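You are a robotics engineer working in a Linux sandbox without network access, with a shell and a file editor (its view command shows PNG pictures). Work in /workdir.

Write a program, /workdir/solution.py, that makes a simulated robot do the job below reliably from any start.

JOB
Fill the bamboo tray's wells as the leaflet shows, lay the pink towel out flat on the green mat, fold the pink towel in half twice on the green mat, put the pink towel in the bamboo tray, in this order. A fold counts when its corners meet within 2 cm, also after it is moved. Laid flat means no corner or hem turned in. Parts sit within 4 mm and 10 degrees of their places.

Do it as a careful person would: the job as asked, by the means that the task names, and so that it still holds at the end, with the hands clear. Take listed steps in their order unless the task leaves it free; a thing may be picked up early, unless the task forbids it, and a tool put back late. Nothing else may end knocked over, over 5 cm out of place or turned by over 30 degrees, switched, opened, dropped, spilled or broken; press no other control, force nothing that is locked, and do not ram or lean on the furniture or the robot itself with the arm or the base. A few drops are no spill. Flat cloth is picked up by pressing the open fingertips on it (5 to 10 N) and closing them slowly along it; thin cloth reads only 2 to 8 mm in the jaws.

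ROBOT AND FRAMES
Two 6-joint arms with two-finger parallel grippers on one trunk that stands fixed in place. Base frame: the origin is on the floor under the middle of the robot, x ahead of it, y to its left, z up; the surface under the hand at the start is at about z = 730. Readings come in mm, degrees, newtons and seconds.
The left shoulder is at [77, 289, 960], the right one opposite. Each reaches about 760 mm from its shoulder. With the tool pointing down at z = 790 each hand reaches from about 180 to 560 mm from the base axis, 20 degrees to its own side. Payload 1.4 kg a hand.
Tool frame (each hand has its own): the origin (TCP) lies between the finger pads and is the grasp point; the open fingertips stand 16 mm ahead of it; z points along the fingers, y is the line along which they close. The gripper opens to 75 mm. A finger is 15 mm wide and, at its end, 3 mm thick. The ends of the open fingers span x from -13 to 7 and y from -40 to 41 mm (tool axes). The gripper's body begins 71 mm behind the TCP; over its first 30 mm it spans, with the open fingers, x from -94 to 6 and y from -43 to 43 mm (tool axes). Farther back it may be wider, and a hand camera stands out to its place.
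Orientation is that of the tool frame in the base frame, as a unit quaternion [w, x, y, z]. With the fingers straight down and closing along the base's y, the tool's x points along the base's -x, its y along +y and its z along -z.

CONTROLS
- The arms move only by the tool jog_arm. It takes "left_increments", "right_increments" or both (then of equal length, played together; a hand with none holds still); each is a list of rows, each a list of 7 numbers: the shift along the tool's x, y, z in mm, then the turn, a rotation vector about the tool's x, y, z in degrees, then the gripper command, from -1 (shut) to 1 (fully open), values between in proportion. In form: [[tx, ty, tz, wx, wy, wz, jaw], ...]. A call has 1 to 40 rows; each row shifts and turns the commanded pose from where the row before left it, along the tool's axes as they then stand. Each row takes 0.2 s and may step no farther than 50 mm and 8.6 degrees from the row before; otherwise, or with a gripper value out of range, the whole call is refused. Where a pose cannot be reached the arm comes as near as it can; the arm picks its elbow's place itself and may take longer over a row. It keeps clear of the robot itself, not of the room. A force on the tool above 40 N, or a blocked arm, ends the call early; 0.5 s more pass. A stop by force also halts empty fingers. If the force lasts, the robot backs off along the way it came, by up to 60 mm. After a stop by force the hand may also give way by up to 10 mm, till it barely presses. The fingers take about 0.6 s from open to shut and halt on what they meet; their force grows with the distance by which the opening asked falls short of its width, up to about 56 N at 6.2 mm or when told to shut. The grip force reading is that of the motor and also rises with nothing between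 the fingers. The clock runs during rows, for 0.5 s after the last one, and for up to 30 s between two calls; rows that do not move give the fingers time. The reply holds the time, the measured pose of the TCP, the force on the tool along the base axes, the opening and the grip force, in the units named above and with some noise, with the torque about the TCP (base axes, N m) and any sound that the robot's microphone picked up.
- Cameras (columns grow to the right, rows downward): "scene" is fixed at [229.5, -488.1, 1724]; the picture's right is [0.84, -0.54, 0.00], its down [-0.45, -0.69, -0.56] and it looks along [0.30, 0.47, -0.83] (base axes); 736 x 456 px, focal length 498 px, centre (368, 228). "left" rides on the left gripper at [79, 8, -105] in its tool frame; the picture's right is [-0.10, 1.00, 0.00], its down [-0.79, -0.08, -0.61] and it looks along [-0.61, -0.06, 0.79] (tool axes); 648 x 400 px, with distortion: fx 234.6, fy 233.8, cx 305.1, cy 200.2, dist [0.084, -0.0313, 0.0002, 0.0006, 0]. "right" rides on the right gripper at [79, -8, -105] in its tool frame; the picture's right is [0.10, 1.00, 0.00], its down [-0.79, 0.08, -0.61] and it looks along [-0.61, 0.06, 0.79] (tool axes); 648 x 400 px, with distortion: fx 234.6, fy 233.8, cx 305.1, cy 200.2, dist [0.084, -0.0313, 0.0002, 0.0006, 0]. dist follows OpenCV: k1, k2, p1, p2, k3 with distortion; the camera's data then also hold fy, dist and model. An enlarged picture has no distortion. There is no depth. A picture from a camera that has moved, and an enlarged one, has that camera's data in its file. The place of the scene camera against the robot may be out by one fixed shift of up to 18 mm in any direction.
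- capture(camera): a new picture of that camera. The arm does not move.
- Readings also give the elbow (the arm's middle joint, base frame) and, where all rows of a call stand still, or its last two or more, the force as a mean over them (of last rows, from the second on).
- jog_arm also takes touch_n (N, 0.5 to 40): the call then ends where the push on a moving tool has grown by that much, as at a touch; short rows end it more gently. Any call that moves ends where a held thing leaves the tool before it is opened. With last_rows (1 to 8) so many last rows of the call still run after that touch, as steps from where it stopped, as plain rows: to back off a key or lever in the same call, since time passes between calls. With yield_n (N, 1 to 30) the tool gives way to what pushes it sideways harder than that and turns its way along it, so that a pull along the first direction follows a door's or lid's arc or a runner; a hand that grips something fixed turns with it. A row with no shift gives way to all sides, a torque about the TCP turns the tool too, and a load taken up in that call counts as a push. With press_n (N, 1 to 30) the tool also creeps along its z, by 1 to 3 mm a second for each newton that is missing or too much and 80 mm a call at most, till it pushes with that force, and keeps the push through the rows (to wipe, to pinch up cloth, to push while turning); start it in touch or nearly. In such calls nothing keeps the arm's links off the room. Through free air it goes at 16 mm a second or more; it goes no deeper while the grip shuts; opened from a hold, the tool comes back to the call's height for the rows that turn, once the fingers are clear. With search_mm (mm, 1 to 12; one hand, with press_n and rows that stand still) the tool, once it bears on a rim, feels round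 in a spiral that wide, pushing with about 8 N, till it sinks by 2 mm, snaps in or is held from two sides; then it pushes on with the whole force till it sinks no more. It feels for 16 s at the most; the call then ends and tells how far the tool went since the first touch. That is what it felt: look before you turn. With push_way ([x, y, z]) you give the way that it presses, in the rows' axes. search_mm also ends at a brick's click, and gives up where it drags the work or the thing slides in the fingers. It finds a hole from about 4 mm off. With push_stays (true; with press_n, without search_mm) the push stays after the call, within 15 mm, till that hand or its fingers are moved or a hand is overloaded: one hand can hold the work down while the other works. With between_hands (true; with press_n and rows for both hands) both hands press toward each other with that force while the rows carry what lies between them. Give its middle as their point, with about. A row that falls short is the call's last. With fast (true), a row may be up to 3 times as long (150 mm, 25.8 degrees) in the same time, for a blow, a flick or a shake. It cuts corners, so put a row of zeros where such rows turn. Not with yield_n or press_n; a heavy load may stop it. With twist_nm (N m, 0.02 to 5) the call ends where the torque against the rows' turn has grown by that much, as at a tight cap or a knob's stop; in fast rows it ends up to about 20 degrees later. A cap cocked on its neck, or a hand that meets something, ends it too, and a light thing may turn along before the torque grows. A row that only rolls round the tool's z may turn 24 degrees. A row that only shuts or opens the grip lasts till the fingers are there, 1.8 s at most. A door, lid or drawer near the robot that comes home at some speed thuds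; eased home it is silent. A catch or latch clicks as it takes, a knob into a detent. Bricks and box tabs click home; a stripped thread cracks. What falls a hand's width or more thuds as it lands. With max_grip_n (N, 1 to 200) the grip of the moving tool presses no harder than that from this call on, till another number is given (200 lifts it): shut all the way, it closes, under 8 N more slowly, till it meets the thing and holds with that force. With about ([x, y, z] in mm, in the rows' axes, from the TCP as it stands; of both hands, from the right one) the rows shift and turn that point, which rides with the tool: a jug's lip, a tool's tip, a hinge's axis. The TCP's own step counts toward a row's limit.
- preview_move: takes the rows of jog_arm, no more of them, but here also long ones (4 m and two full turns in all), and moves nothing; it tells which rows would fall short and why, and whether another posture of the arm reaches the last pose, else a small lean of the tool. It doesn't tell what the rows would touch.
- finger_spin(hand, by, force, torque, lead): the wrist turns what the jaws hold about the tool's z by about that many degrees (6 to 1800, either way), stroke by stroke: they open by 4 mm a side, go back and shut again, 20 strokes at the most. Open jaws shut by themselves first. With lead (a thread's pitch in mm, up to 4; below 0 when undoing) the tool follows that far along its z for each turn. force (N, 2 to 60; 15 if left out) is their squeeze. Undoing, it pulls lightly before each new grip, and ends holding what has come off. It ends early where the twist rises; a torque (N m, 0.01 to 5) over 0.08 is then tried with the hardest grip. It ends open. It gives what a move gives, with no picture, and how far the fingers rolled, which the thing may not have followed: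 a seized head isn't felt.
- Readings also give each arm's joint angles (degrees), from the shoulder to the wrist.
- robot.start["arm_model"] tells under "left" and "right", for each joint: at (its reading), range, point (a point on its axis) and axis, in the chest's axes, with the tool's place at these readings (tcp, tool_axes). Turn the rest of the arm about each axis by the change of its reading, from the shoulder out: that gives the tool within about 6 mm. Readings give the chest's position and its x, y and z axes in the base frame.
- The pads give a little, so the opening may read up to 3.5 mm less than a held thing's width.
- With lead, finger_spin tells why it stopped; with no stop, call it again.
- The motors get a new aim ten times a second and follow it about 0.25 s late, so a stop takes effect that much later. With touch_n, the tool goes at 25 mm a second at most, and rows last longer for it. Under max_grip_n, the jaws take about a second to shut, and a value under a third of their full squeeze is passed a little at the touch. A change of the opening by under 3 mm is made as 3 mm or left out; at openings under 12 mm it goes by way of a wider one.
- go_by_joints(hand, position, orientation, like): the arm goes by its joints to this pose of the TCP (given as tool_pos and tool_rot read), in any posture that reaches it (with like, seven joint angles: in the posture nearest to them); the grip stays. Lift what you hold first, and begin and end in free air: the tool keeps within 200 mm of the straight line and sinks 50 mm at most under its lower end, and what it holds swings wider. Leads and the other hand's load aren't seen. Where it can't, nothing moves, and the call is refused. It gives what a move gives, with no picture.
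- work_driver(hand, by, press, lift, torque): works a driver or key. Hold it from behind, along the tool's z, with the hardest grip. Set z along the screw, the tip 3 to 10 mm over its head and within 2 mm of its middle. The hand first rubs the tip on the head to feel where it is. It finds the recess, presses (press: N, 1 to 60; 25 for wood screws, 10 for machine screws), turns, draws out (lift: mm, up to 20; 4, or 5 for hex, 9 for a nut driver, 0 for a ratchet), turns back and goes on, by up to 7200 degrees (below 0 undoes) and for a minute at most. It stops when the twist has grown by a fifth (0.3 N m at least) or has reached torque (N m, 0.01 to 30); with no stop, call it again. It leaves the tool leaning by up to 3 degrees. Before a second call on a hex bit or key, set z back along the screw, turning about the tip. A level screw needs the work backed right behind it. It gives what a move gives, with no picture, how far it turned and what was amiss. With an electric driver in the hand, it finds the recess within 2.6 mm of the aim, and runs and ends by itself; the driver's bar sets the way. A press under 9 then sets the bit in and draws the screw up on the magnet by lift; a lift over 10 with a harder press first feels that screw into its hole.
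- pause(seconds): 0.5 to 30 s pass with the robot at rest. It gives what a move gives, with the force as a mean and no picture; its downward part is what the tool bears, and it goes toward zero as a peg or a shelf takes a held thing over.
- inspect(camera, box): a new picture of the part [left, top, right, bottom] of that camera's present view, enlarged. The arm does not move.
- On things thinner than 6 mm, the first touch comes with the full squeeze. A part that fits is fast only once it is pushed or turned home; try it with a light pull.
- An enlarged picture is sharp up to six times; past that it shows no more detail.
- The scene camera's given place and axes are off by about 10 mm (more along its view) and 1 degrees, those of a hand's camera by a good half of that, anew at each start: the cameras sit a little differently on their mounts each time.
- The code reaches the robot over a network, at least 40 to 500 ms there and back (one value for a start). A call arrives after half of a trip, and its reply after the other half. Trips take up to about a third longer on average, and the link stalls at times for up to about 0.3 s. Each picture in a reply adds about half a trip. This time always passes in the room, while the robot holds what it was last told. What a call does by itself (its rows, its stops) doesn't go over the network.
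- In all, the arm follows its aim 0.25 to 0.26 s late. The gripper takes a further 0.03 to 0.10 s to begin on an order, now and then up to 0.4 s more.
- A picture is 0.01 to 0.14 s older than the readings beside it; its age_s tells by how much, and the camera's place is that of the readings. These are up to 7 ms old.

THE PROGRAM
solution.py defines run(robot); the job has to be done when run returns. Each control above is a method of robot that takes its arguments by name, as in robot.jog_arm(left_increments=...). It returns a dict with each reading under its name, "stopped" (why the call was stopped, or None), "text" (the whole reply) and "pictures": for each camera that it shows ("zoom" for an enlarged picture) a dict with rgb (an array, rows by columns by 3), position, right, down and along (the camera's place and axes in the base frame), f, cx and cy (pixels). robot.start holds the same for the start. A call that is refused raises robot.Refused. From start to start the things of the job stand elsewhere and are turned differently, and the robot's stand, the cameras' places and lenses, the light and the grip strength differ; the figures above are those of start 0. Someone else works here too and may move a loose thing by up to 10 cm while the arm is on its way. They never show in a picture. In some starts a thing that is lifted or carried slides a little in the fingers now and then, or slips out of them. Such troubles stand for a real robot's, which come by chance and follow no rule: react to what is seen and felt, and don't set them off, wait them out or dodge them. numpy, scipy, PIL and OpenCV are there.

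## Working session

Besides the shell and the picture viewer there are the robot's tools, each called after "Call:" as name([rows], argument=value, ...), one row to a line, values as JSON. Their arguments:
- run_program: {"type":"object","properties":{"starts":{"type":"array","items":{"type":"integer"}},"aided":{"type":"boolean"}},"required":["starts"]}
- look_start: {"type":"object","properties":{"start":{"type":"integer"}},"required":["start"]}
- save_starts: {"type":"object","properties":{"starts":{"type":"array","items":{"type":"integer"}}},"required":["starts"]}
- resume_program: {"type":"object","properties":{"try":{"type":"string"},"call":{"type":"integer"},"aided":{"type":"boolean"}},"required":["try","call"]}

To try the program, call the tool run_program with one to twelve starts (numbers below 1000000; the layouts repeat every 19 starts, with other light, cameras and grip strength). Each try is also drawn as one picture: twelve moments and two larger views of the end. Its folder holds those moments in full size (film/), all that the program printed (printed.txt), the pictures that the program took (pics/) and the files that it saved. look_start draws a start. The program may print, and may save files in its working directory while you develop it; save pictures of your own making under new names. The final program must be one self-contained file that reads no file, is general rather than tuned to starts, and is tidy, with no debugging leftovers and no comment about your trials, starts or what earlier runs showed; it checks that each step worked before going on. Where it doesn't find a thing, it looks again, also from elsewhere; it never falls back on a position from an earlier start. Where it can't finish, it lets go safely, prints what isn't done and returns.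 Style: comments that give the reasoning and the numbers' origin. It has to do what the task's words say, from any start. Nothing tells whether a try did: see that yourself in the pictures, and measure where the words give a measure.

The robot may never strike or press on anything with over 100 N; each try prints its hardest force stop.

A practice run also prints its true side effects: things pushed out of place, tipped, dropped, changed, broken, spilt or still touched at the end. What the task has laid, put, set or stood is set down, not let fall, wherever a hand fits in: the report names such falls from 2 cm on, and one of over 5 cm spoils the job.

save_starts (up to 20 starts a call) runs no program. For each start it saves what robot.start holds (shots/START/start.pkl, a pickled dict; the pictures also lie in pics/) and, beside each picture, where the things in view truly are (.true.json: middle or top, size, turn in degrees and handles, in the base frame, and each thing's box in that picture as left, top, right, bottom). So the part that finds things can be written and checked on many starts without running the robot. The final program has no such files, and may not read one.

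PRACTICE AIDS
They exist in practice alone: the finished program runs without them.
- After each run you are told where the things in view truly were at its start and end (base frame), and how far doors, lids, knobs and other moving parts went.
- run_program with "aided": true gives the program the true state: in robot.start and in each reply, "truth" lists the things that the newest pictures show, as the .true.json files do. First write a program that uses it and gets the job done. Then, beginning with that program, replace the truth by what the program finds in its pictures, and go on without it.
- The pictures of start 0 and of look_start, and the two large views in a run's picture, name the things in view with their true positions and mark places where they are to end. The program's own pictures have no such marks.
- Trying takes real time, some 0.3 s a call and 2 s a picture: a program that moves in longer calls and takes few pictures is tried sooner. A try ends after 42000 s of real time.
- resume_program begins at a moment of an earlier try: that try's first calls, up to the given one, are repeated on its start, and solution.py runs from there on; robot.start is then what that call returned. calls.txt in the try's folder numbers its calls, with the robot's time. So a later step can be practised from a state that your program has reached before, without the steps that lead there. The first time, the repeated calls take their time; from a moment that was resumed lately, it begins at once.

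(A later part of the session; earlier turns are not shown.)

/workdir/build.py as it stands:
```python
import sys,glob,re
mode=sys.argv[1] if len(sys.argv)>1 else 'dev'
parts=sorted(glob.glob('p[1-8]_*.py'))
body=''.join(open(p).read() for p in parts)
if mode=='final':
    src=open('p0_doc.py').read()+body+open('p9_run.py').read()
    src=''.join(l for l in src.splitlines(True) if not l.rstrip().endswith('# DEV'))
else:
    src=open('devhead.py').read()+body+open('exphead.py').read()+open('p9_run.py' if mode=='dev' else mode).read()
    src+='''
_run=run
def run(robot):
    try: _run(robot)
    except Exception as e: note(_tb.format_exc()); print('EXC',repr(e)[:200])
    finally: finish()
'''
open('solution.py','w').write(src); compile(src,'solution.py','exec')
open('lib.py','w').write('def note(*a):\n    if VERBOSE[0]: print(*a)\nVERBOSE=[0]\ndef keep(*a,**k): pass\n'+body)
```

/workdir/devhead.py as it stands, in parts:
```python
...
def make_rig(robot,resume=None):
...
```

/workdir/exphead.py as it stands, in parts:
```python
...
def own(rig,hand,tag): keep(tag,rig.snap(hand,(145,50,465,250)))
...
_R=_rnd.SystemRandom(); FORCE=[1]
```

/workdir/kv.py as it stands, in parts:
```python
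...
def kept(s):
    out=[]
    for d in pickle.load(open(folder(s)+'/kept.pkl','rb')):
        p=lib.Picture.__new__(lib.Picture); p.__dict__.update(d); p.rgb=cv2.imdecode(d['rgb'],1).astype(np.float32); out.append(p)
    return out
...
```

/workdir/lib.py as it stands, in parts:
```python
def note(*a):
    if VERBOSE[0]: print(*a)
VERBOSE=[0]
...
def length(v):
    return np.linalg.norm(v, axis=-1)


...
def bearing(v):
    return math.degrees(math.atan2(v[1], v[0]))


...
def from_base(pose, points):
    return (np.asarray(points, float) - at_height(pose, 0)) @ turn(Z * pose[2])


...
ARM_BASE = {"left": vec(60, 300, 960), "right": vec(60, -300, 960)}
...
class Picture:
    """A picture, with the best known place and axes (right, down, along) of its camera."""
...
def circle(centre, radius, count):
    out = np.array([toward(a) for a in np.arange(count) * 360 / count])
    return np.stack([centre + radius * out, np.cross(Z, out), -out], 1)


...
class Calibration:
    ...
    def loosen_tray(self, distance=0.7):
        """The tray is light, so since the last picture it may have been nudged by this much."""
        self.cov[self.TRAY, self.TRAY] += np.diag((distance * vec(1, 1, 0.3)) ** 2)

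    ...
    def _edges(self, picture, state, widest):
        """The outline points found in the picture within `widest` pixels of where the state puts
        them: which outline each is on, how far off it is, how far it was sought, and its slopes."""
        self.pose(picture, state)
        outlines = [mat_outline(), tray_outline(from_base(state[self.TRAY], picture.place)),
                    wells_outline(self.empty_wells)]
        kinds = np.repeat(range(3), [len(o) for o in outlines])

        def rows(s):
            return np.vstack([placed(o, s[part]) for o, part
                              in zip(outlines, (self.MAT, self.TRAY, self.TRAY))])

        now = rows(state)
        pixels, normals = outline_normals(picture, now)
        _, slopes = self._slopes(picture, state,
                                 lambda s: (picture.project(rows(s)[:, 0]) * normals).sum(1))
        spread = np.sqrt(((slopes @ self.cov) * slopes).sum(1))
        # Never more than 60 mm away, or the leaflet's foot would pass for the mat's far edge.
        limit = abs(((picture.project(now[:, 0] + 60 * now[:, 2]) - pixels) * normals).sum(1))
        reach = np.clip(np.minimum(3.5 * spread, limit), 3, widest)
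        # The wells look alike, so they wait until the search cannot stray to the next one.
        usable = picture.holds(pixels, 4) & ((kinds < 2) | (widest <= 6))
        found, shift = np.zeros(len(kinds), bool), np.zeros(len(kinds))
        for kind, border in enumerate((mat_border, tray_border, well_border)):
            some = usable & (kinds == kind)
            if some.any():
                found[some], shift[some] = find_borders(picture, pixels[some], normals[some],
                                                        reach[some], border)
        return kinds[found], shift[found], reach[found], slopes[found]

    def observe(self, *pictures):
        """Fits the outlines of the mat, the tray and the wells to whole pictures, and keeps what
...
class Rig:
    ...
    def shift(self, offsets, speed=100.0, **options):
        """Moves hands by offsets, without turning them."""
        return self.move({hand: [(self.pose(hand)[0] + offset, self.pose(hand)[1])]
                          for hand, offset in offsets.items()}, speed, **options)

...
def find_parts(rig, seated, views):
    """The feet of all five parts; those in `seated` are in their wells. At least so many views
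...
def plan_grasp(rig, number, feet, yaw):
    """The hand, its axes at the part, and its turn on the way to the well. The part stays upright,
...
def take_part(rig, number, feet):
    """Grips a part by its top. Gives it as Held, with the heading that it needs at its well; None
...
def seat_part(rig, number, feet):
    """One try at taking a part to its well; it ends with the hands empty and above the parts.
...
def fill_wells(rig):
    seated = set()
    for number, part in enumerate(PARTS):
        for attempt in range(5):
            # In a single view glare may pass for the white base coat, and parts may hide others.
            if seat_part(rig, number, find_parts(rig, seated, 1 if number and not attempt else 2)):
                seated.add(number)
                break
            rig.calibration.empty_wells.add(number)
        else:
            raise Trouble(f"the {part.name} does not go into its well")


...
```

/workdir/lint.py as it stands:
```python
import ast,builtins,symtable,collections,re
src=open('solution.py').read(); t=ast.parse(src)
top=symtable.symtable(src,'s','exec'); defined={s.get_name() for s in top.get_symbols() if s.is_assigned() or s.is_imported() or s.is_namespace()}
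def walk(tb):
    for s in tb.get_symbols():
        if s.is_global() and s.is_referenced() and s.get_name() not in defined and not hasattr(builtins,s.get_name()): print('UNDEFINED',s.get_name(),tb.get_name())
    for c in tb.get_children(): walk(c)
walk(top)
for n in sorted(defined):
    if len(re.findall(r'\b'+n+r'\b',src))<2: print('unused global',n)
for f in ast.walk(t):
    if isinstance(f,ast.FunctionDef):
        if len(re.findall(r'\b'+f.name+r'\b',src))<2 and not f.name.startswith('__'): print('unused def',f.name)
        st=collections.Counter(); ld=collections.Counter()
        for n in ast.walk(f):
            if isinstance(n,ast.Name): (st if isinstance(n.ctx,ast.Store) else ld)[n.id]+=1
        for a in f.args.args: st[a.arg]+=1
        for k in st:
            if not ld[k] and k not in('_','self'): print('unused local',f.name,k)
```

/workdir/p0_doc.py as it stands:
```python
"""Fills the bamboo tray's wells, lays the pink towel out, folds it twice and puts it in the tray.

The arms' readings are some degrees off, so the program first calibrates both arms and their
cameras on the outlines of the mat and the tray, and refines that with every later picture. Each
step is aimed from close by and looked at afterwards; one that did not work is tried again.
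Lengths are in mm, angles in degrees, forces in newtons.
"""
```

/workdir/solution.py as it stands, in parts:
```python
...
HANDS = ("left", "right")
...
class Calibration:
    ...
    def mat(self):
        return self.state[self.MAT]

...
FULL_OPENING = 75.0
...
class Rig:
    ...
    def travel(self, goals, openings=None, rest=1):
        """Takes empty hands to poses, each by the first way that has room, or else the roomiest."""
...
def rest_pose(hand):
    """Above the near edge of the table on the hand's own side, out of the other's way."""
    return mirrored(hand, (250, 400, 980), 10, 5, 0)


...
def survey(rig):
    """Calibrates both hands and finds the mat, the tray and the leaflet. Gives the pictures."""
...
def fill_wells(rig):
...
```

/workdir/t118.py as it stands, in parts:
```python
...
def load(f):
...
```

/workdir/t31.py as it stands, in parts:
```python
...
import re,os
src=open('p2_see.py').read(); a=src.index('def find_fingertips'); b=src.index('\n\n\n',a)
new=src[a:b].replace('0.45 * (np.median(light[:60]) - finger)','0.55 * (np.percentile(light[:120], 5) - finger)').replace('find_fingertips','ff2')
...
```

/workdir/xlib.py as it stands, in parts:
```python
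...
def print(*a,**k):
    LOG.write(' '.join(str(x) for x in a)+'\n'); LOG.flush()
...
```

```bash
cd /workdir && sed -n 136,508p p4_parts.py
```

```text
            yaws = best[1] + np.arange(-3, 3.1, 0.5) if part.square else yaws
    return best[0], best[1], contrast


def part_edges(part):
    """Points and tangents, five to a piece, of the level edges that a hand's camera sees on a part
    in its jaws; the foot is the origin and x points to the camera. The first set tells best where
    the part is along the pads, the second how far it has slid."""
    if part.square:  # the near edge of its foot; the far edge of its top
        return [straight((x, -8, z), (x, 8, z), -X, 0.79)
                for x, z in ((BLOCK_HALF, 0), (-BLOCK_HALF, PART_HEIGHT))]
    # The rim of the glass foot and the cap's lower end; with them, the white ring on its top.
    low = np.vstack([np.roll(circle(z * Z, radius, count), seen // 2, 0)[:seen]
                     for z, radius, count, seen in ((0.2, 13.8, 76, 30), (39.3, 8, 38, 15))])
    return low, np.vstack([low, circle(PART_HEIGHT * Z, 6.9, 30)])


def edge_contrast(picture, part, points, tangents):
    """For each piece of five points, the root of how much more the colour changes across it than
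    along it, in 1.2 mm. For the block only purple counts, as the rack's edges run beside its own."""
    per_mm = picture.focal[0] / 160  # a held part is about 160 mm from the camera
    view = cv2.GaussianBlur(picture.rgb, (0, 0), 0.3 * per_mm)
    view = np.dstack([ramp(chroma(view)[1], -0.1, 0.4)] * 3) if part.square else np.log(view + 25)
    pixels = picture.project(points)
    way = unit(picture.project(points + tangents) - pixels)
    right, down = (cv2.remap(cv2.Sobel(view, -1, *order) * per_mm * 1.2 / 8,
                             *np.float32(pixels).transpose(2, 0, 1), cv2.INTER_LINEAR)
                   for order in ((1, 0), (0, 1)))
    across, along = ((right * a + down * b).reshape(len(points), -1, 5, 3)
                     for a, b in ((way[..., 1:], -way[..., :1]), (way[..., :1], way[..., 1:])))
    return np.sqrt(np.maximum(length(across.mean(2)) - length(along).mean(2), 0))


def well_of(calibration, number):
    return to_base(calibration.tray, (WELL_U[number], WELL_V, WELL_FLOOR_Z))


def shows_tray(picture):
    return picture.fitted[1:].sum() >= 25


def view_tray(rig, earlier=()):
    """A picture of the tray from above. If the tray isn't where it was, it is found anew."""
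    calibration = rig.calibration
    for _ in range(3):
        corners = to_base(calibration.tray, [(u, v, PARTS_TOP) for u in (-110, 0, 110)
                                             for v in (-150, 0, 165)])
        pictures = [look_over(rig, corners, earlier)]
        if shows_tray(pictures[0]):
            return pictures[0]
        pictures.append(look_over(rig, corners, [*earlier, *pictures]))
        refit_tray(rig, pictures)
    raise Trouble("the tray cannot be made out")


def find_parts(rig, seated, views):
    """The feet of all five parts; those in `seated` are in their wells. At least so many views
    are taken, and more until every other part has been seen."""
    calibration, pictures = rig.calibration, []
    for _ in range(4):
        pictures.append(view_tray(rig, pictures))
        spots = [(well_of(calibration, number), 1) if number in seated
                 else spot_part(calibration, pictures, part, at_height(calibration.tray, 0), 260,
                                rig.missed[number])
                 for number, part in enumerate(PARTS)]
        spots = dev_spots(rig, spots)  # DEV
        if len(pictures) >= views and min(s for _, s in spots) > (0.3 if len(pictures) == 1 else 0.2):
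            feet = [foot for foot, _ in spots]
            rig.standing = [(*from_base(calibration.tray, foot)[:2], 18, 18) for foot in feet]
            return feet
    raise Trouble("not all of the parts can be seen standing")


# ---------------------------------------------------------------------------------------------
# Filling the wells
# ---------------------------------------------------------------------------------------------

PADS = vec(-3, 0, 0)  # the middle of the pads, which goes on a part's axis
CARRY_GAP = 34  # under a carried part: more than it can slide before it leaves the fingers
# Outer corners of a finger (x, thickness, z in tool axes), which widens like a wedge from its end.
FINGER_POINTS = np.array(
    [(x, thick, z) for z, back, thick in ((16, -13, 3), (8, -20, 5.5), (0, -28, 8), (-20, -46, 14))
     for x in (back, back / 2, 0, 7)], float)


def part_pose(part, foot, axes):
    return foot + part.hold * Z - axes @ PADS, axes


def finger_points(pose, opening):
    finger = FINGER_POINTS + Y * opening / 2
    return pose[0] + np.vstack([finger, finger * (1, -1, 1)]) @ pose[1].T


def finger_gap(pose, opening, cylinders):
    """The least distance between the fingers and upright cylinders (foot, radius, height)."""
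    points = finger_points(pose, opening)
    return min(np.maximum(length((points - foot)[:, :2]) - radius, points[:, 2] - foot[2] - height).min()
               for foot, radius, height in cylinders)


def plan_grasp(rig, number, feet, yaw):
    """The hand, its axes at the part, and its turn on the way to the well. The part stays upright,
    so one pitch has to reach both places; and it is turned no more than it must be."""
    part, foot, well = PARTS[number], feet[number], well_of(rig.calibration, number)
    others = [(feet[k], radius, height) for k in range(len(PARTS)) if k != number
              for radius, height in ((17 if PARTS[k].square else 9, PART_HEIGHT), (15, SHOULDER_HEIGHT))]
    square_up = wrap(rig.calibration.tray[2] - yaw, 90) if part.square else 0
    options = []
    for hand in HANDS:
        # A part that could not be made out from close by is approached from another side.
        radial = bearing(well - ARM_BASE[hand]) + (0, 50, -50)[len(rig.missed[number]) % 3]
        for heading, pitch, spin in itertools.product(
                yaw + np.arange(0, 360, 90 if part.square else 15), range(-20, 41, 5),
                (0, 90, -90) if part.square else (0, 40, -40)):
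            cost = (abs(pitch - 5) + abs(wrap(heading - radial)) / 6 + 2 * abs(spin)
                    + length(well - ARM_BASE[hand]) / 10)
            options.append((cost, hand, heading, pitch, spin + square_up))
    for _, hand, heading, pitch, spin in sorted(options):
        axes = attitude(heading, pitch)
        ends = [(foot, axes, part.width + 26), (well, turn(Z * spin) @ axes, part.width + 9)]
        if all(rig.room(hand, *part_pose(part, point + up * Z, held)) > 2
               and finger_gap(part_pose(part, point, held), opening, others) > 1.5
               for point, held, opening in ends for up in (0, 119 - part.hold)):
            return hand, axes, spin
    raise Trouble(f"no hand can take the {part.name} to its well")


def way_to_well(tray, start, number, others):
    """Places for a carried part's foot up to the front of its well. It goes round the others
    just above the tray's floor, and over them only if it must."""
    gate = to_base(tray, (WELL_U[number], WELL_V - 48, 0))
    others = np.array(others) * (1, 1, 0)
    nodes = np.vstack([start * (1, 1, 0), gate] + [circle(foot, 48, 8)[:, 0] for foot in others])
    legs = nodes[None] - nodes[:, None]
    costs = length(legs) + 1e-3
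    for foot in others:
        along = np.clip(((foot - nodes[:, None]) * legs).sum(-1) / costs**2, 0, 1)
        costs[length(nodes[:, None] + along[..., None] * legs - foot) < 41] = np.inf
    _, before = csgraph.dijkstra(costs, indices=1, return_predecessors=True)
    if before[0] < 0:
        return [at_height(point, PARTS_TOP + CARRY_GAP)
                for point in (start, to_base(tray, (WELL_U[number], WELL_V, 0)))]
    node, way = 0, [nodes[0]]
    while node != 1:
        way += [*np.linspace(nodes[node], nodes[before[node]], 2 + int(costs[node, before[node]] / 15))[1:]]
        node = before[node]
    u, v, _ = from_base(tray, way).T
    from_walls = np.min([TRAY_HALF[0] - abs(u), v + TRAY_HALF[1], RACK_FROM_V - v], 0)
    return [at_height(point, RACK_Z + CARRY_GAP - (RACK_Z - TRAY_FLOOR_Z) * ramp(gap, 26, 46))
            for point, gap in zip(way, from_walls)]


def sight_part(rig, hand, part, foot):
    """Looks at a part close before the open hand, and gives its foot and its turn; None if it or
    the tray has been moved away, or if it doesn't stand upright."""
    picture = rig.look(hand)
    rough, score = spot_part(rig.calibration, [picture], part, foot, 30)
    note("sight", part.name, rough - foot, score, picture.fitted)  # DEV
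    rough, score = dev_spots(rig, [(rough, score)], PARTS.index(part))[0]  # DEV
    if score < 0.15 or not shows_tray(picture):
        return None
    # The dot on a cap has the body's colour and may pass for a body that stands farther off, so
    # the top is also sought where the part was seen before.
    yaws = rig.calibration.tray[2] + np.arange(-45, 45, 5 if part.square else 90)
    tops = np.array([rough, foot] if length(rough - foot) > 8 else [rough]) + PART_HEIGHT * Z
    top, yaw, contrast = max((fit_top(rig.close_up(picture, circle(top, 36, 8)[:, 0], 0), part, top, 12, yaws)
                              for top in tops), key=lambda fit: fit[2])
    note("top", top - rough, yaw, contrast)  # DEV
    return (top - PART_HEIGHT * Z, yaw) if contrast > 0.42 else None


def press_down(rig, hand, force, openings, **options):
    """Lets the hand creep straight down till it presses with that force, a row for each opening."""
    down = [round(float(k), 3) for k in -rig.pose(hand)[1][2]]
    return rig.grip({hand: openings}, press_n=force, push_way=down, **options)


HELD_BOX = (205, 70, 405, 275)  # holds all of a gripped part


class Held:
    """A part that a hand has just gripped where it stood; the pads have centred and squared it."""

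    def __init__(self, rig, hand, part, foot):
        self.rig, self.hand, self.part = rig, hand, part
        place, axes = rig.pose(hand)
        self.foot_in_tool = (foot - place) @ axes * (1, 0, 1)
        self.heading = bearing(axes[:, 1]) - 90
        self.pitch = math.degrees(math.atan2(-axes[2, 0], -axes[2, 2]))
        # A bottle's faint edges tell its place about as well as the look before the grip did.
        self.edges = part_edges(part)
        self.follow(self.snap(), self.edges[0], X, (-7, 7), 1 if part.square else 0.5)

    def snap(self):
        picture = self.rig.snap(self.hand, HELD_BOX)
        keep("held", picture)  # DEV
        return picture

    def follow(self, picture, edges, way, limits, trust=1.0, least=0.0):
        """Finds how far the part's edges lie off along a way (in the axes of part_edges) and takes
        that into account, unless it is less than `least`."""
        place, axes = picture.tool
        near = unit(at_height(axes[:, 0], 0))
        upright = np.stack([near, np.cross(Z, near), Z], 1)
        offsets = np.arange(*limits, 0.25)
        shifts = (offsets[:, None, None] * way + np.array([-Y, 0 * Y, Y])).reshape(-1, 1, 3)
        points = place + axes @ self.foot_in_tool + (shifts + edges[:, 0]) @ upright.T
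        score = edge_contrast(picture, self.part, points, edges[:, 1] @ upright.T).mean(1)
        score = score.reshape(-1, 3).max(1)
        offset = offsets[np.argmax(score - 0.004 * abs(offsets))]
        note("follow", way, offset, score.max())  # DEV
        if score.max() > 0.3 and abs(offset) >= least:
            self.foot_in_tool = self.foot_in_tool + trust * offset * (upright @ way) @ axes

    def check(self):
        """Follows what has happened to the lifted part: it may slide, and the soft block may also
        tilt, which moves its foot along the pads. False if the part has slipped out."""
        if self.is_there():
            picture = self.snap()
            self.follow(picture, self.edges[1], -Z, (-6, 31), least=4.5)
            if self.part.square:
                self.follow(picture, self.edges[0], X, (-12, 12))
        return self.is_there()

    def foot(self):
        place, axes = self.rig.pose(self.hand)
        return place + axes @ self.foot_in_tool

    def pose(self, foot, heading):
        axes = attitude(heading, self.pitch)
        return foot - axes @ self.foot_in_tool, axes

    def carried(self, foot, heading):
        """pose() for a foot that is to keep CARRY_GAP off the ground. What the part has already slid
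        is taken from that gap, since the arm may not reach any higher."""
        slid = length(self.foot_in_tool) - self.part.hold
        return self.pose(foot - np.clip(slid, 0, CARRY_GAP - 14) * Z, heading)

    def is_there(self):
        give = 11 if self.part.square else 3.5  # foam reads thinner the harder it is held
        return -give < self.rig.width[self.hand] - self.part.width < 3


def take_part(rig, number, feet):
    """Grips a part by its top. Gives it as Held, with the heading that it needs at its well; None
    if it was not where it had been seen."""
    part, calibration = PARTS[number], rig.calibration
    yaw = calibration.tray[2]
    for _ in range(3):
        planned, planned_yaw = feet[number], yaw
        hand, axes, spin = plan_grasp(rig, number, feet, yaw)
        note("plan", part.name, hand, bearing(-axes[:, 0]), math.degrees(math.asin(-axes[2, 0])), spin)  # DEV
        rig.travel({hand: part_pose(part, planned + (114 - part.hold) * Z, axes),
                    other(hand): rest_pose(other(hand))}, {hand: part.width + 26}, rest=2)
        seen = sight_part(rig, hand, part, planned)
        if seen is None:
            rig.missed[number].append(planned)
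            return None
        feet[number], yaw = seen[0], seen[1] if part.square else yaw
        if length(feet[number] - planned) < 10 and abs(yaw - planned_yaw) < 8:
            break
    else:
        return None
    axes, in_tray = turn(Z * (yaw - planned_yaw)) @ axes, from_base(calibration.tray, feet[number])
    if not rig.move({hand: [part_pose(part, feet[number] + up * Z, axes) for up in (96 - part.hold, 0)]},
                    70, rest=1):
        return None
    # A finger that met the cap first would tip the bottle, so the hand is centred once more.
    rig.look(hand)
    feet[number] = to_base(calibration.tray, in_tray)
    note("centre", (rig.pose(hand)[0] - part_pose(part, feet[number], axes)[0]) @ axes)  # DEV
    rig.settle({hand: part_pose(part, feet[number], axes)}, within=1.5, tries=2)
    rig.grip({hand: [part.width + 8, 0]}, rest=1, max_grip_n=part.grip)
    held = Held(rig, hand, part, feet[number])
    dev_held(rig, held, "gripped", look=True)  # DEV
    return (held, held.heading + spin) if held.is_there() else None


def lower_part(rig, held, number, heading, along):
    """Brings the foot down to the mouth of its well, `along` mm off in the pads' direction. Coming
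    down in steps takes out what friction has left, on the side where it will stay."""
    def above(height):
        return held.pose(at_height(well_of(rig.calibration, number), RACK_Z + height)
                         + along * toward(heading), heading)

    for height in (10, 7, 4.5, 3, 2):
        rig.move({held.hand: [above(height)]}, 30, rest=1)
        if height == 7:
            rig.look(held.hand)
        if height < 5 and length((rig.pose(held.hand)[0] - above(0)[0])[:2]) < 0.9:
            break
    rig.move({held.hand: [above(-3)]}, 30, rest=1)


def sink_part(rig, held, number, heading):
    """Lowers the held part into its well, aiming by pictures of the rack. True once it is in.
    A bottle has 1.5 mm all round and its rounded foot finds the way from 1 mm more; the pads centre
    it between them but not along them, so if it lands on the rim it is tried a step farther along.
    The block has only 1 mm and a sharp edge, but is held firmly enough to feel its way in."""
    hand, square = held.hand, held.part.square

    def depth():
        return RACK_Z - held.foot()[2]

    for along in (0, 0, -2.3, 2.3) if square else (0, -2.3, 2.3, -4.6, 4.6, 0):
        above = at_height(well_of(rig.calibration, number), RACK_Z + CARRY_GAP)
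        rig.move({hand: [held.carried(above, heading)]}, 80, rest=2)
        if not shows_tray(rig.look(hand)) or not held.check():
            return False
        dev_held(rig, held, "hover", number, look=True)  # DEV
        heading += wrap(rig.calibration.tray[2] - heading, 90) * square
        lower_part(rig, held, number, heading, along)
        before = -math.inf
        while before + 3 < depth() < RACK_Z - WELL_FLOOR_Z - 2:
            before = depth()
            press_down(rig, hand, 3, [0] * 10)
            dev_held(rig, held, f"pressed {along}", number)  # DEV
        if square and depth() < 8:
            press_down(rig, hand, 3, [0] * 6, search_mm=5)
            rig.calibration.loosen_tray(6)
            dev_held(rig, held, f"pressed search", number)  # DEV
        if depth() >= 12:
            return held.is_there()
        rig.calibration.loosen_tray(2)
        rig.shift({hand: (depth() + 8) * Z}, 40)
    return False


def leave_part(rig, hand, part):
    """Opens by 4 mm a side, which keeps the fingers off the next well's part, and rises clear."""
    rig.grip({hand: max(rig.width[hand], part.width + 8)}, rest=1)
    place, axes = rig.pose(hand)
    above = at_height(place, max(place[2], PARTS_TOP + 42))
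    rig.move({hand: [(above, axes)]}, 100)
    rig.grip({hand: 55}, rest=1)


def seat_part(rig, number, feet):
    """One try at taking a part to its well; it ends with the hands empty and above the parts.
    True if the part is then seen standing in its well."""
    taken = take_part(rig, number, feet)
    sunk = False
    if taken is not None:
        held, heading = taken
        start, hand = feet[number], held.hand
        way = way_to_well(rig.calibration.tray, start, number, feet[:number] + feet[number + 1:])
        stages = list(zip(way, np.linspace(held.heading, heading, len(way))))
        rig.move({hand: [held.carried(*stages[0])]}, 50, rest=1)
        if held.check():
            rig.move({hand: [held.carried(*stage) for stage in stages]}, 110)
        try:
            sunk = held.is_there() and sink_part(rig, held, number, heading)
        except Trouble as trouble:
            print(f"The {held.part.name} is gripped anew ({trouble}).")
        if not sunk and held.is_there():  # back to where it stood, to be gripped afresh
            rig.move({hand: [held.carried(*stage) for stage in stages[::-1]]}, 80, rest=1)
            if held.check():
                rig.move({hand: [held.pose(start + 3 * Z, held.heading)]}, 40)
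                press_down(rig, hand, 3, [0] * 8)
    for low in [hand for hand in HANDS if rig.pose(hand)[0][2] < PARTS_TOP + 35]:
        leave_part(rig, low, PARTS[number])
    if not sunk:
        return False
    rig.calibration.empty_wells.discard(number)
    picture = rig.look(hand)
    top = well_of(rig.calibration, number) + PART_HEIGHT * Z
    seen, _, contrast = fit_top(rig.close_up(picture, circle(top, 25, 8)[:, 0], 0), PARTS[number],
                                top, 7, [rig.calibration.tray[2]])
    note("seated?", seen - top, contrast)  # DEV
    return contrast > 0.4 and length(seen - top) < 5
```

```bash
cd /workdir && awk -F'[# ]' '$2>=90 && $2<=101' runs/120_start1039/log.txt | cut -c1-330; cat runs/120_start1039/printed.txt; python3 - <<'E'
import pickle,cv2,numpy as np
K=pickle.load(open('runs/120_start1039/kept.pkl','rb'))
ks=[k for k in K if 81<=k['n']<=99 and k['tag']=='look']; print([(k['n'],k.get('fitted')) for k in ks])
cv2.imwrite('v/a.png',np.hstack([cv2.imdecode(k['rgb'],-1) for k in ks[-2:]])[...,::-1])
E
```

```text
#90 138s   jog 7  r [258.2, -200.5, 830.6] F[-0.3, 1.1, -1.3] w15.8 g20.9 
#91 138s follow [-0. -0. -1.] 0.2 0.9
#92 142s   jog 12  r [439.6, -254.6, 848.4] F[-4.1, 0.0, 0.4] w15.8 g21.0 
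#93 144s   jog 8  r [484.9, -254.9, 849.3] F[-3.8, 0.1, 0.0] w15.8 g20.7 
#94 144s observe 1 [ 0 22 19] 67 4.1
#95 149s   jog 19  r [253.2, -203.0, 831.6] F[-1.3, -1.7, -0.6] w15.8 g20.8 
#96 149s follow [-0. -0. -1.] -0.2 0.8
#97 152s   jog 7  r [254.4, -201.9, 798.9] F[0.2, -0.3, 1.5] w15.8 g21.1 
#98 155s   jog 8 {'press_n': 3, 'push_way': [0.082, 0.013, 0.997]} r [255.0, -201.5, 795.1] F[0.3, -0.8, 7.3] w15.8 g21.5 
#99 156s   jog 2  r [255.1, -202.0, 793.9] F[-0.3, -0.1, 1.0] w23.8 g0.1 
#100 158s   jog 6  r [257.0, -200.0, 857.7] F[0.5, -0.8, -0.9] w23.8 g0.1 
#101 160s   jog 2  r [257.3, -200.1, 858.0] F[-1.7, -0.3, -0.9] w54.7 g0.1 
EXC Trouble('the gloss coat does not go into its well')
[(81, array([69, 68, 60])), (83, array([21, 77,  8])), (86, array([19, 78,  0])), (94, array([0, 0, 0]))]
```

View /workdir/v/a.png

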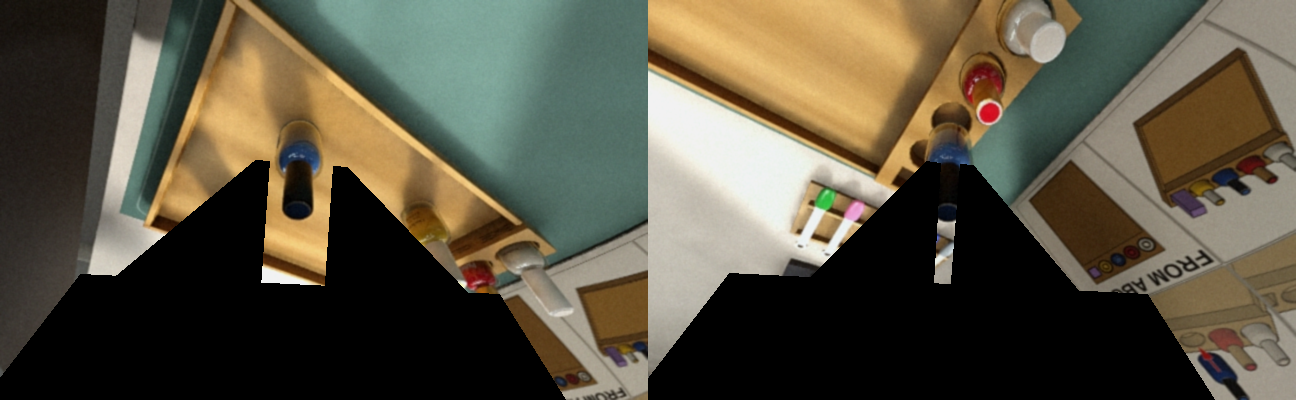

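```bash
cd /workdir && grep "observe" runs/120_start1039/log.txt | awk '{print}' | sed -n 19,60p | tr '\n' ';' | sed 's/observe 1//g'; cat > t120.py <<'E'
import pickle,cv2,numpy as np,copy,lib,sys
from lib import *
np.set_printoptions(precision=1,suppress=True,linewidth=200)
run=sys.argv[1]; n=int(sys.argv[2])
K=pickle.load(open(f'runs/{run}/kept.pkl','rb')); S=pickle.load(open(f'runs/{run}/states.pkl','rb'))
k=[k for k in K if k['n']==n and k['tag']=='look'][0]
lib.VERBOSE[0]=1
for unb in (1,0):
    cal=Calibration.__new__(Calibration); cal.__dict__.update(copy.deepcopy(S[n-1]['cal']))
    p=Picture.__new__(Picture); p.__dict__.update(k); p.rgb=cv2.imdecode(k['rgb'],-1).astype('float32')
    if unb:
        g=cal.gains[p.hand]; p.rgb=np.float32(np.where(p.rgb>=255*g.min()-1,255,p.rgb/g))
    cal.loosen_tray(); rec=[]
    fb=lib.find_borders
    def spy(picture,pixels,normals,reach,border):
        f,s=fb(picture,pixels,normals,reach,border); rec.append((border.__name__,pixels,normals,f,s)); return f,s
    lib.find_borders=spy; cal.observe(p); lib.find_borders=fb
im=cv2.resize(p.rgb.astype('uint8'),None,fx=3,fy=3,interpolation=cv2.INTER_CUBIC)
for name,px,nm,f,s in rec[-3:]:
    print(name,s[f])
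    for a,b,ff,ss in zip(px,nm,f,s):
        cv2.circle(im,tuple(np.int32((a+.5)*3).tolist()),1,(0,0,255),-1)
        if ff: cv2.circle(im,tuple(np.int32((a+b*ss+.5)*3).tolist()),2,(0,255,0) if abs(ss)<1 else (255,0,0),-1)
cv2.imwrite('v/a.png',im[:660,:1400,::-1])
E
python3 t120.py 120_start1039 94
```

```text
#20 19s  [ 55  80 100] 236 1.1;#22 29s  [139 110  89] 354 1.3;#24 34s  [49 80 96] 267 2.8;#26 40s  [46 51 37] 137 2.2;#29 43s  [37 44 30] 115 7.7;#37 56s  [51 48 85] 200 3.8;#41 61s  [49 47 70] 190 2.3;#49 74s  [53 50 67] 186 3.5;#52 78s  [69 74 80] 247 1.6;#54 82s  [47 57 30] 137 3.2;#58 86s  [39 36 14] 91 1.9;#66 99s  [61 48 68] 189 0.7;#70 104s  [58 46 61] 176 1.3;#78 119s  [59 50 57] 175 2.2;#81 124s  [69 68 60] 223 1.8;#83 127s  [21 77  8] 125 2.2;#86 131s  [19 78  0] 111 1.9;#94 144s  [ 0 22 19] 67 4.1;#103 163s  [68 76 60] 225 1.6;#105 168s  [94 90 53] 269 4.8;#107 174s  [21 82  6] 126 2.2;#110 177s  [18 81  0] 108 1.2;#118 191s  [ 0 17 29] 73 3.6;#127 209s  [70 69 60] 225 0.9;#129 215s  [ 70 104  60] 260 1.0;#131 221s  [21 82  6] 127 0.8;#134 225s  [19 77  0] 111 1.2;#142 238s  [ 0 18 30] 74 2.7;#151 257s  [69 73 60] 226 1.1;#153 262s  [95 89 49] 263 2.3;#155 268s  [21 82  8] 127 1.4;#158 271s  [19 73  0] 110 1.3;#166 285s  [ 0 16 30] 74 2.9;#175 303s  [69 72 60] 222 1.1;#177 309s  [ 66 105  60] 256 1.1;#179 315s  [21 84  7] 127 0.5;#182 319s  [20 80  0] 113 1.1;#189 332s  [ 0 19 29] 74 2.7;observe 1 [ 0 24 19] 71 3.9
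observe 1 [ 0 22 19] 67 4.1
mat_border []
tray_border [ 0.1 -0.1  1.   0.7  0.6  0.8  0.5  1.   1.1  0.9  1.   1.2  1.1  1.1  1.4  1.4  1.3  1.1  1.5  1.6  1.5  1.3 -1.1 -0.8 -0.8 -0.9  1.1  0.6  0.5  0.6  0.4  0.1  0.  -0.1  0.  -0.3  0.1]
well_border [ 0.4  0.6  0.7  0.9  1.2  1.5  0.7  0.7  0.2 -0.  -0.3 -0.2  1.9 -2.3  1.3  1.1  0.6  0.3 -0.4 -0.7 -1.1 -1.2 -1.5  1.4  1.4  0.5  0.5  0.7  0.8  0.9]
```

View /workdir/v/a.png

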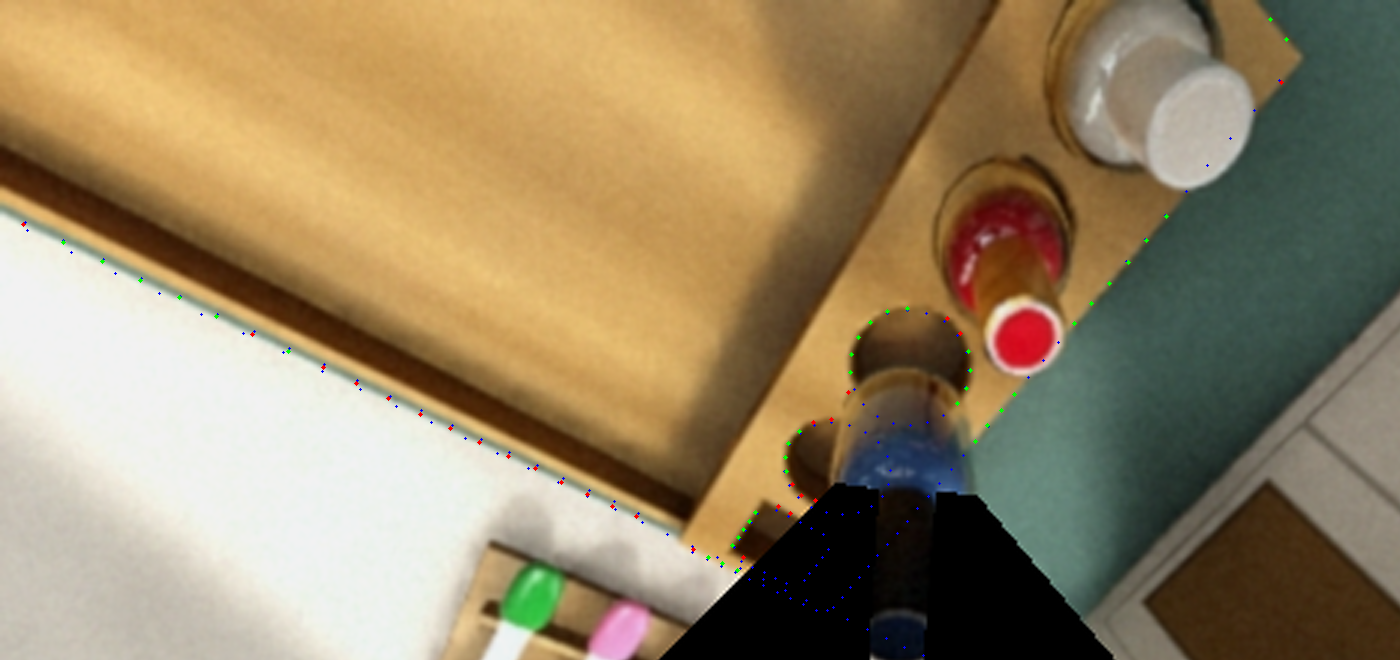

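```bash
cd /workdir && cp p4_parts.py p4_115.txt && cp lib.py lib_old.py && python3 - <<'E'
def sub(f,a,b):
    s=open(f).read(); assert s.count(a)==1,(f,a,s.count(a)); open(f,'w').write(s.replace(a,b))
sub('p2_see.py','''        return kinds[found], shift[found], reach[found], slopes[found]
''','''        # Where only a sliver of mat shows beside the tray, the edge found may be either side of it.
        # Such points are scaled down, so that they pull less and may be 3 pixels off.
        nearest = length(pixels[:, None] - pixels[kinds == 0]).argmin(1)
        to_mat = pixels[nearest] - pixels
        sliver = (kinds == 1) & (length(to_mat) < 15) & (abs((to_mat * normals[nearest]).sum(1) - 2) < 3)
        shift[sliver] /= 3
        slopes[sliver] /= 3
        return kinds[found], shift[found], reach[found], slopes[found]
''')
sub('p4_parts.py','def plan_grasp(rig, number, feet, yaw):','def plan_grasp(rig, number, feet, yaw, attempt):')
sub('p4_parts.py','''        # A part that could not be made out from close by is approached from another side.
        radial = bearing(well - ARM_BASE[hand]) + (0, 50, -50)[len(rig.missed[number]) % 3]
''','''        # What could not be made out from one side may be from another, so each attempt has its own.
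        radial = bearing(well - ARM_BASE[hand]) + (0, 50, -50)[attempt % 3]
''')
sub('p4_parts.py','def take_part(rig, number, feet):','def take_part(rig, number, feet, attempt):')
sub('p4_parts.py','plan_grasp(rig, number, feet, yaw)\n','plan_grasp(rig, number, feet, yaw, attempt)\n')
sub('p4_parts.py','def seat_part(rig, number, feet):','def seat_part(rig, number, feet, attempt):')
sub('p4_parts.py','take_part(rig, number, feet)\n','take_part(rig, number, feet, attempt)\n')
sub('p4_parts.py','''            if seat_part(rig, number, find_parts(rig, seated, 1 if number and not attempt else 2)):
''','''            feet = find_parts(rig, seated, 1 if number and not attempt else 2)
            if seat_part(rig, number, feet, attempt):
''')
E
python3 build.py final; python3 lint.py; awk 'length>110' solution.py; cp final_115.txt solution.py; python3 t120.py 120_start1039 94 | head -2
cat > t121.py <<'E'
import pickle,cv2,numpy as np,copy,lib,lib_old,sys,glob,os
from multiprocessing import Pool
def job(f):
    cv2.setNumThreads(1); out=[]
    K=pickle.load(open(f,'rb')); S=pickle.load(open(f.replace('kept','states'),'rb'))
    for k in K:
        if k['tag']!='look' or k['n']-1 not in S or k['place'][2]>990: continue
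        if not S[k['n']-1]['cal']['empty_wells']: break
        r=[]
        for L in (lib_old,lib):
            cal=L.Calibration.__new__(L.Calibration); cal.__dict__.update(copy.deepcopy(S[k['n']-1]['cal']))
            p=L.Picture.__new__(L.Picture); p.__dict__.update(k); p.rgb=cv2.imdecode(k['rgb'],-1).astype('float32')
            rec=[]; L.note=lambda *a:rec.append(a); cal.loosen_tray(); a=None
            L.note=lambda *a:rec.append((a[2].copy(),a[3])); fit=cal.observe(p)
            r+=[fit[1:].sum(),rec[-1][0].sum()/max(rec[-1][1],1),*L.from_base(cal.tray,p.tool[0])]
        out.append((f,k['n'],r))
    return out
if __name__=='__main__':
    F=[f for f in sorted(glob.glob('runs/1[012]*/kept.pkl')) if os.path.getsize(f)>5e6 and os.path.exists(f.replace('kept','states')) and 'seated?' in open(f.replace('kept.pkl','log.txt')).read()][-22:]
    with Pool(2) as P: R=sum(P.map(job,F),[])
    A=np.array([r[2] for r in R]); np.set_printoptions(precision=2,suppress=True,linewidth=200)
    print(len(F),len(A),'fail old/new',(A[:,0]<25).sum(),(A[:,5]<25).sum()); print('frac',np.sort(A[:,1])[:16],np.sort(A[:,6])[:16],sep='\n'); print('count',np.sort(A[:,0])[:16],np.sort(A[:,5])[:16],sep='\n')
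    print('shift',np.percentile(np.hypot(*(A[:,2:4]-A[:,7:9]).T),[50,90,99,100]))
E
time OMP_NUM_THREADS=1 OPENBLAS_NUM_THREADS=1 timeout 560 python3 t121.py
```

```text
observe 1 [ 0 25 31] 73 0.5
observe 1 [ 0 25 31] 72 0.5
12 272 fail old/new 6 0
frac
[0.61 0.61 0.62 0.62 0.63 0.64 0.65 0.66 0.67 0.67 0.68 0.7  0.71 0.72 0.73 0.73]
[0.65 0.66 0.71 0.73 0.73 0.75 0.76 0.77 0.78 0.78 0.8  0.8  0.8  0.8  0.81 0.81]
count
[ 0.  0.  0.  0.  0.  0. 28. 33. 35. 37. 37. 38. 40. 40. 40. 41.]
[28. 33. 35. 37. 37. 37. 40. 41. 41. 41. 42. 42. 44. 44. 44. 45.]
shift [0.   0.13 1.17 1.92]
real	0m22.648s
user	0m39.715s
sys	0m0.816s
```

```bash
cd /workdir && sed -i "s#runs/1\[012\]\*/kept.pkl#runs/*/kept.pkl#; s#\]\[-22:\]#][-90:]#" t121.py && cat >> t121.py <<'E'
    for i in np.argsort(A[:,6])[:8]: print(R[i][0],R[i][1],A[i,[0,1,5,6]])
    for i in np.argsort(A[:,5])[:6]: print(R[i][0],R[i][1],A[i,[0,1,5,6]])
E
sed -i "s#if not S\[k\['n'\]-1\]\['cal'\]\['empty_wells'\]: break#if not S[k['n']-1]['cal'].get('empty_wells') or len(S[k['n']-1]['cal']['state'])!=42: break#" t121.py; time OMP_NUM_THREADS=1 OPENBLAS_NUM_THREADS=1 timeout 560 python3 t121.py
```

```text
64 1621 fail old/new 17 9
frac
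[0.54 0.55 0.56 0.58 0.59 0.61 0.61 0.62 0.62 0.62 0.63 0.63 0.63 0.64 0.65 0.66]
[0.54 0.55 0.56 0.58 0.62 0.63 0.65 0.66 0.67 0.69 0.7  0.7  0.71 0.71 0.72 0.73]
count
[ 0.  0.  0.  0.  0.  0.  0.  0.  0.  0.  0.  0.  0.  0. 16. 17.]
[ 0.  0.  0.  0.  0.  0. 16. 17. 20. 25. 26. 27. 27. 28. 28. 28.]
shift [0.   0.07 0.72 2.39]
runs/073_start6/kept.pkl 86 [0.   0.54 0.   0.54]
runs/074_start6/kept.pkl 95 [0.   0.55 0.   0.55]
runs/038_start6/kept.pkl 79 [0.   0.56 0.   0.56]
runs/043_start25/kept.pkl 85 [0.   0.58 0.   0.58]
runs/093_start6/kept.pkl 82 [0.   0.62 0.   0.62]
runs/035_start8/kept.pkl 157 [0.   0.63 0.   0.63]
runs/120_start1032/kept.pkl 98 [33.    0.65 33.    0.65]
runs/102_start51/kept.pkl 109 [42.    0.67 41.    0.66]
runs/035_start8/kept.pkl 157 [0.   0.63 0.   0.63]
runs/074_start6/kept.pkl 95 [0.   0.55 0.   0.55]
runs/038_start6/kept.pkl 79 [0.   0.56 0.   0.56]
runs/093_start6/kept.pkl 82 [0.   0.62 0.   0.62]
runs/073_start6/kept.pkl 86 [0.   0.54 0.   0.54]
runs/043_start25/kept.pkl 85 [0.   0.58 0.   0.58]
real	2m12.040s
user	3m56.441s
sys	0m5.961s
```

```bash
cd /workdir && sed -i 's/for unb in (1,0)/for unb in (0,)/; s/im\[:660,:1400,::-1\]/cv2.resize(im[:720,300:1600,::-1],None,fx=.55,fy=.55,interpolation=cv2.INTER_AREA)/; s/,2,(0,255,0)/,4,(0,255,0)/' t120.py; i=0; for a in "093_start6 82" "120_start1032 98" "102_start51 109" "043_start25 85"; do python3 t120.py $a | head -1; i=$((i+1)); cp v/a.png v/a$i.png; done; python3 -c "
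import cv2,numpy as np
I=[cv2.imread(f'v/a{i}.png') for i in (1,2,3,4)]; cv2.imwrite('v/a.png',np.vstack([np.hstack(I[:2]),np.hstack(I[2:])]))"; awk -F'[# ]' '$2>=79 && $2<=86' runs/093_start6/log.txt | grep -v jog| cut -c1-150
```

```text
observe 1 [ 5 41  3] 79 3.7
observe 1 [ 6 25  8] 60 1.7
observe 1 [20 41  0] 93 2.8
observe 1 [ 3 39  3] 77 1.5
#79 100s observe 1 [21 47 26] 127 1.7
#79 100s sight gloss coat [4. 2. 0.] 0.6 [21 47 26]
#79 100s SPOTERR [([3, 0], 0.65)]
#80 100s top [-2.4  0.8 74. ] -134.5 1.1150229
#82 103s observe 1 [ 4 43  3] 77 3.6
#82 103s centre [0 0 0] [ 2.   0.6 -0.3]
#85 106s follow [1. 0. 0.] 0.8 0.6
#85 106s HELD gripped w 15.6 [29.7  0.  54. ] F [-0.1, -0.2, 2.5] true centre-model [ 0.5 -0.1 -0.3] tilt 0
```

View /workdir/v/a.png

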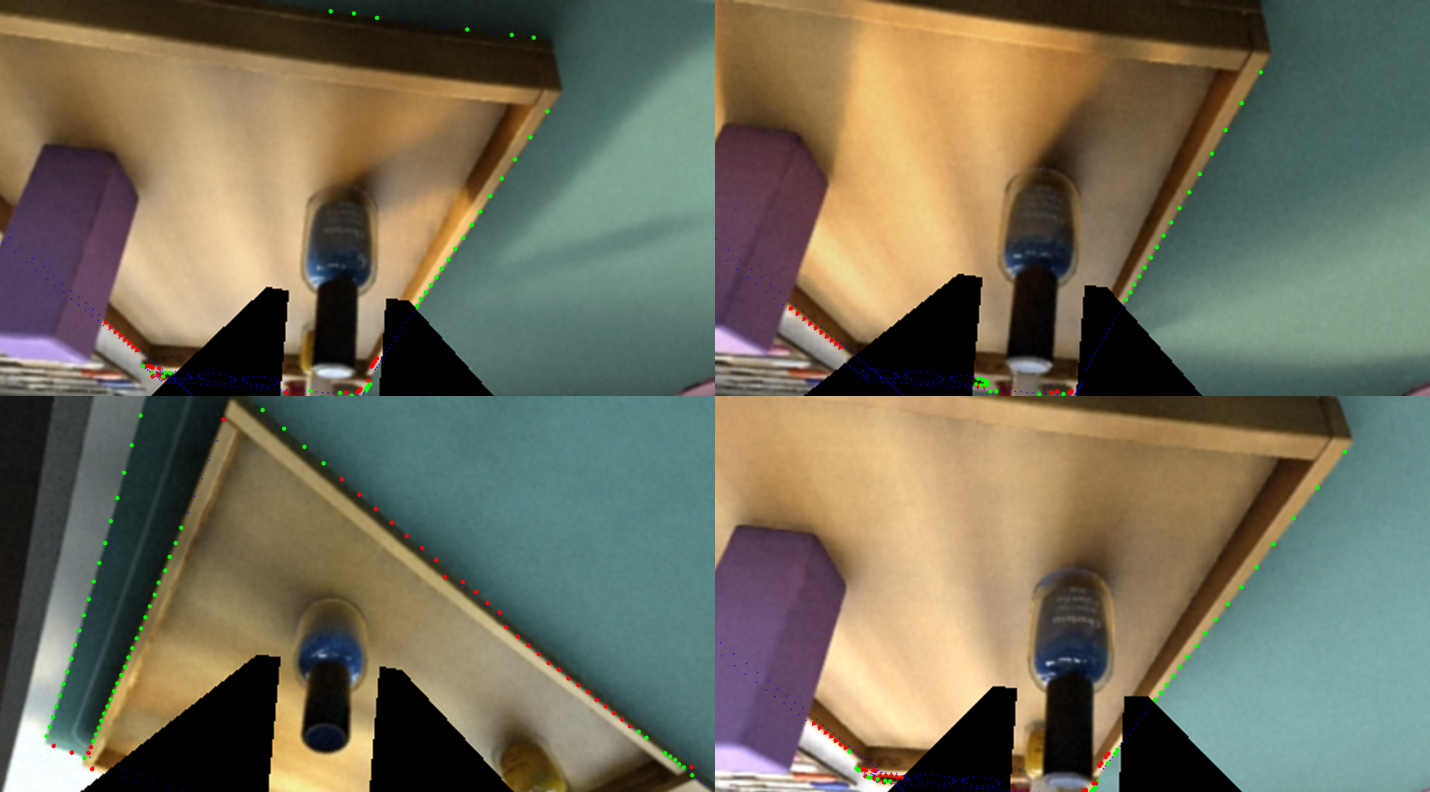

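```bash
cd /workdir && python3 build.py final && cp solution.py final_121.txt && rm final_117.txt && cat > exp_parts.py <<'E'

_pg=plan_grasp; _OFF={}
def plan_grasp(rig,number,feet,yaw,attempt):
    return _pg(rig,number,feet,yaw,attempt+_OFF.setdefault(number,_R.choice(ALT) if number!=2 or rig.calibration.mat[0]>480 else 0))
ALT=(0,1,2)
def run(robot):
    rig=make_rig(robot)
    pictures=survey(rig); note('GAINS',{h:(100*np.log(g)).round() for h,g in rig.calibration.gains.items()})
    fill_wells(rig); note('ALT',_OFF)
    rig.travel({hand: rest_pose(hand) for hand in HANDS}, {hand: FULL_OPENING for hand in HANDS})
E
python3 build.py exp_parts.py
```

```text
(no output)
```

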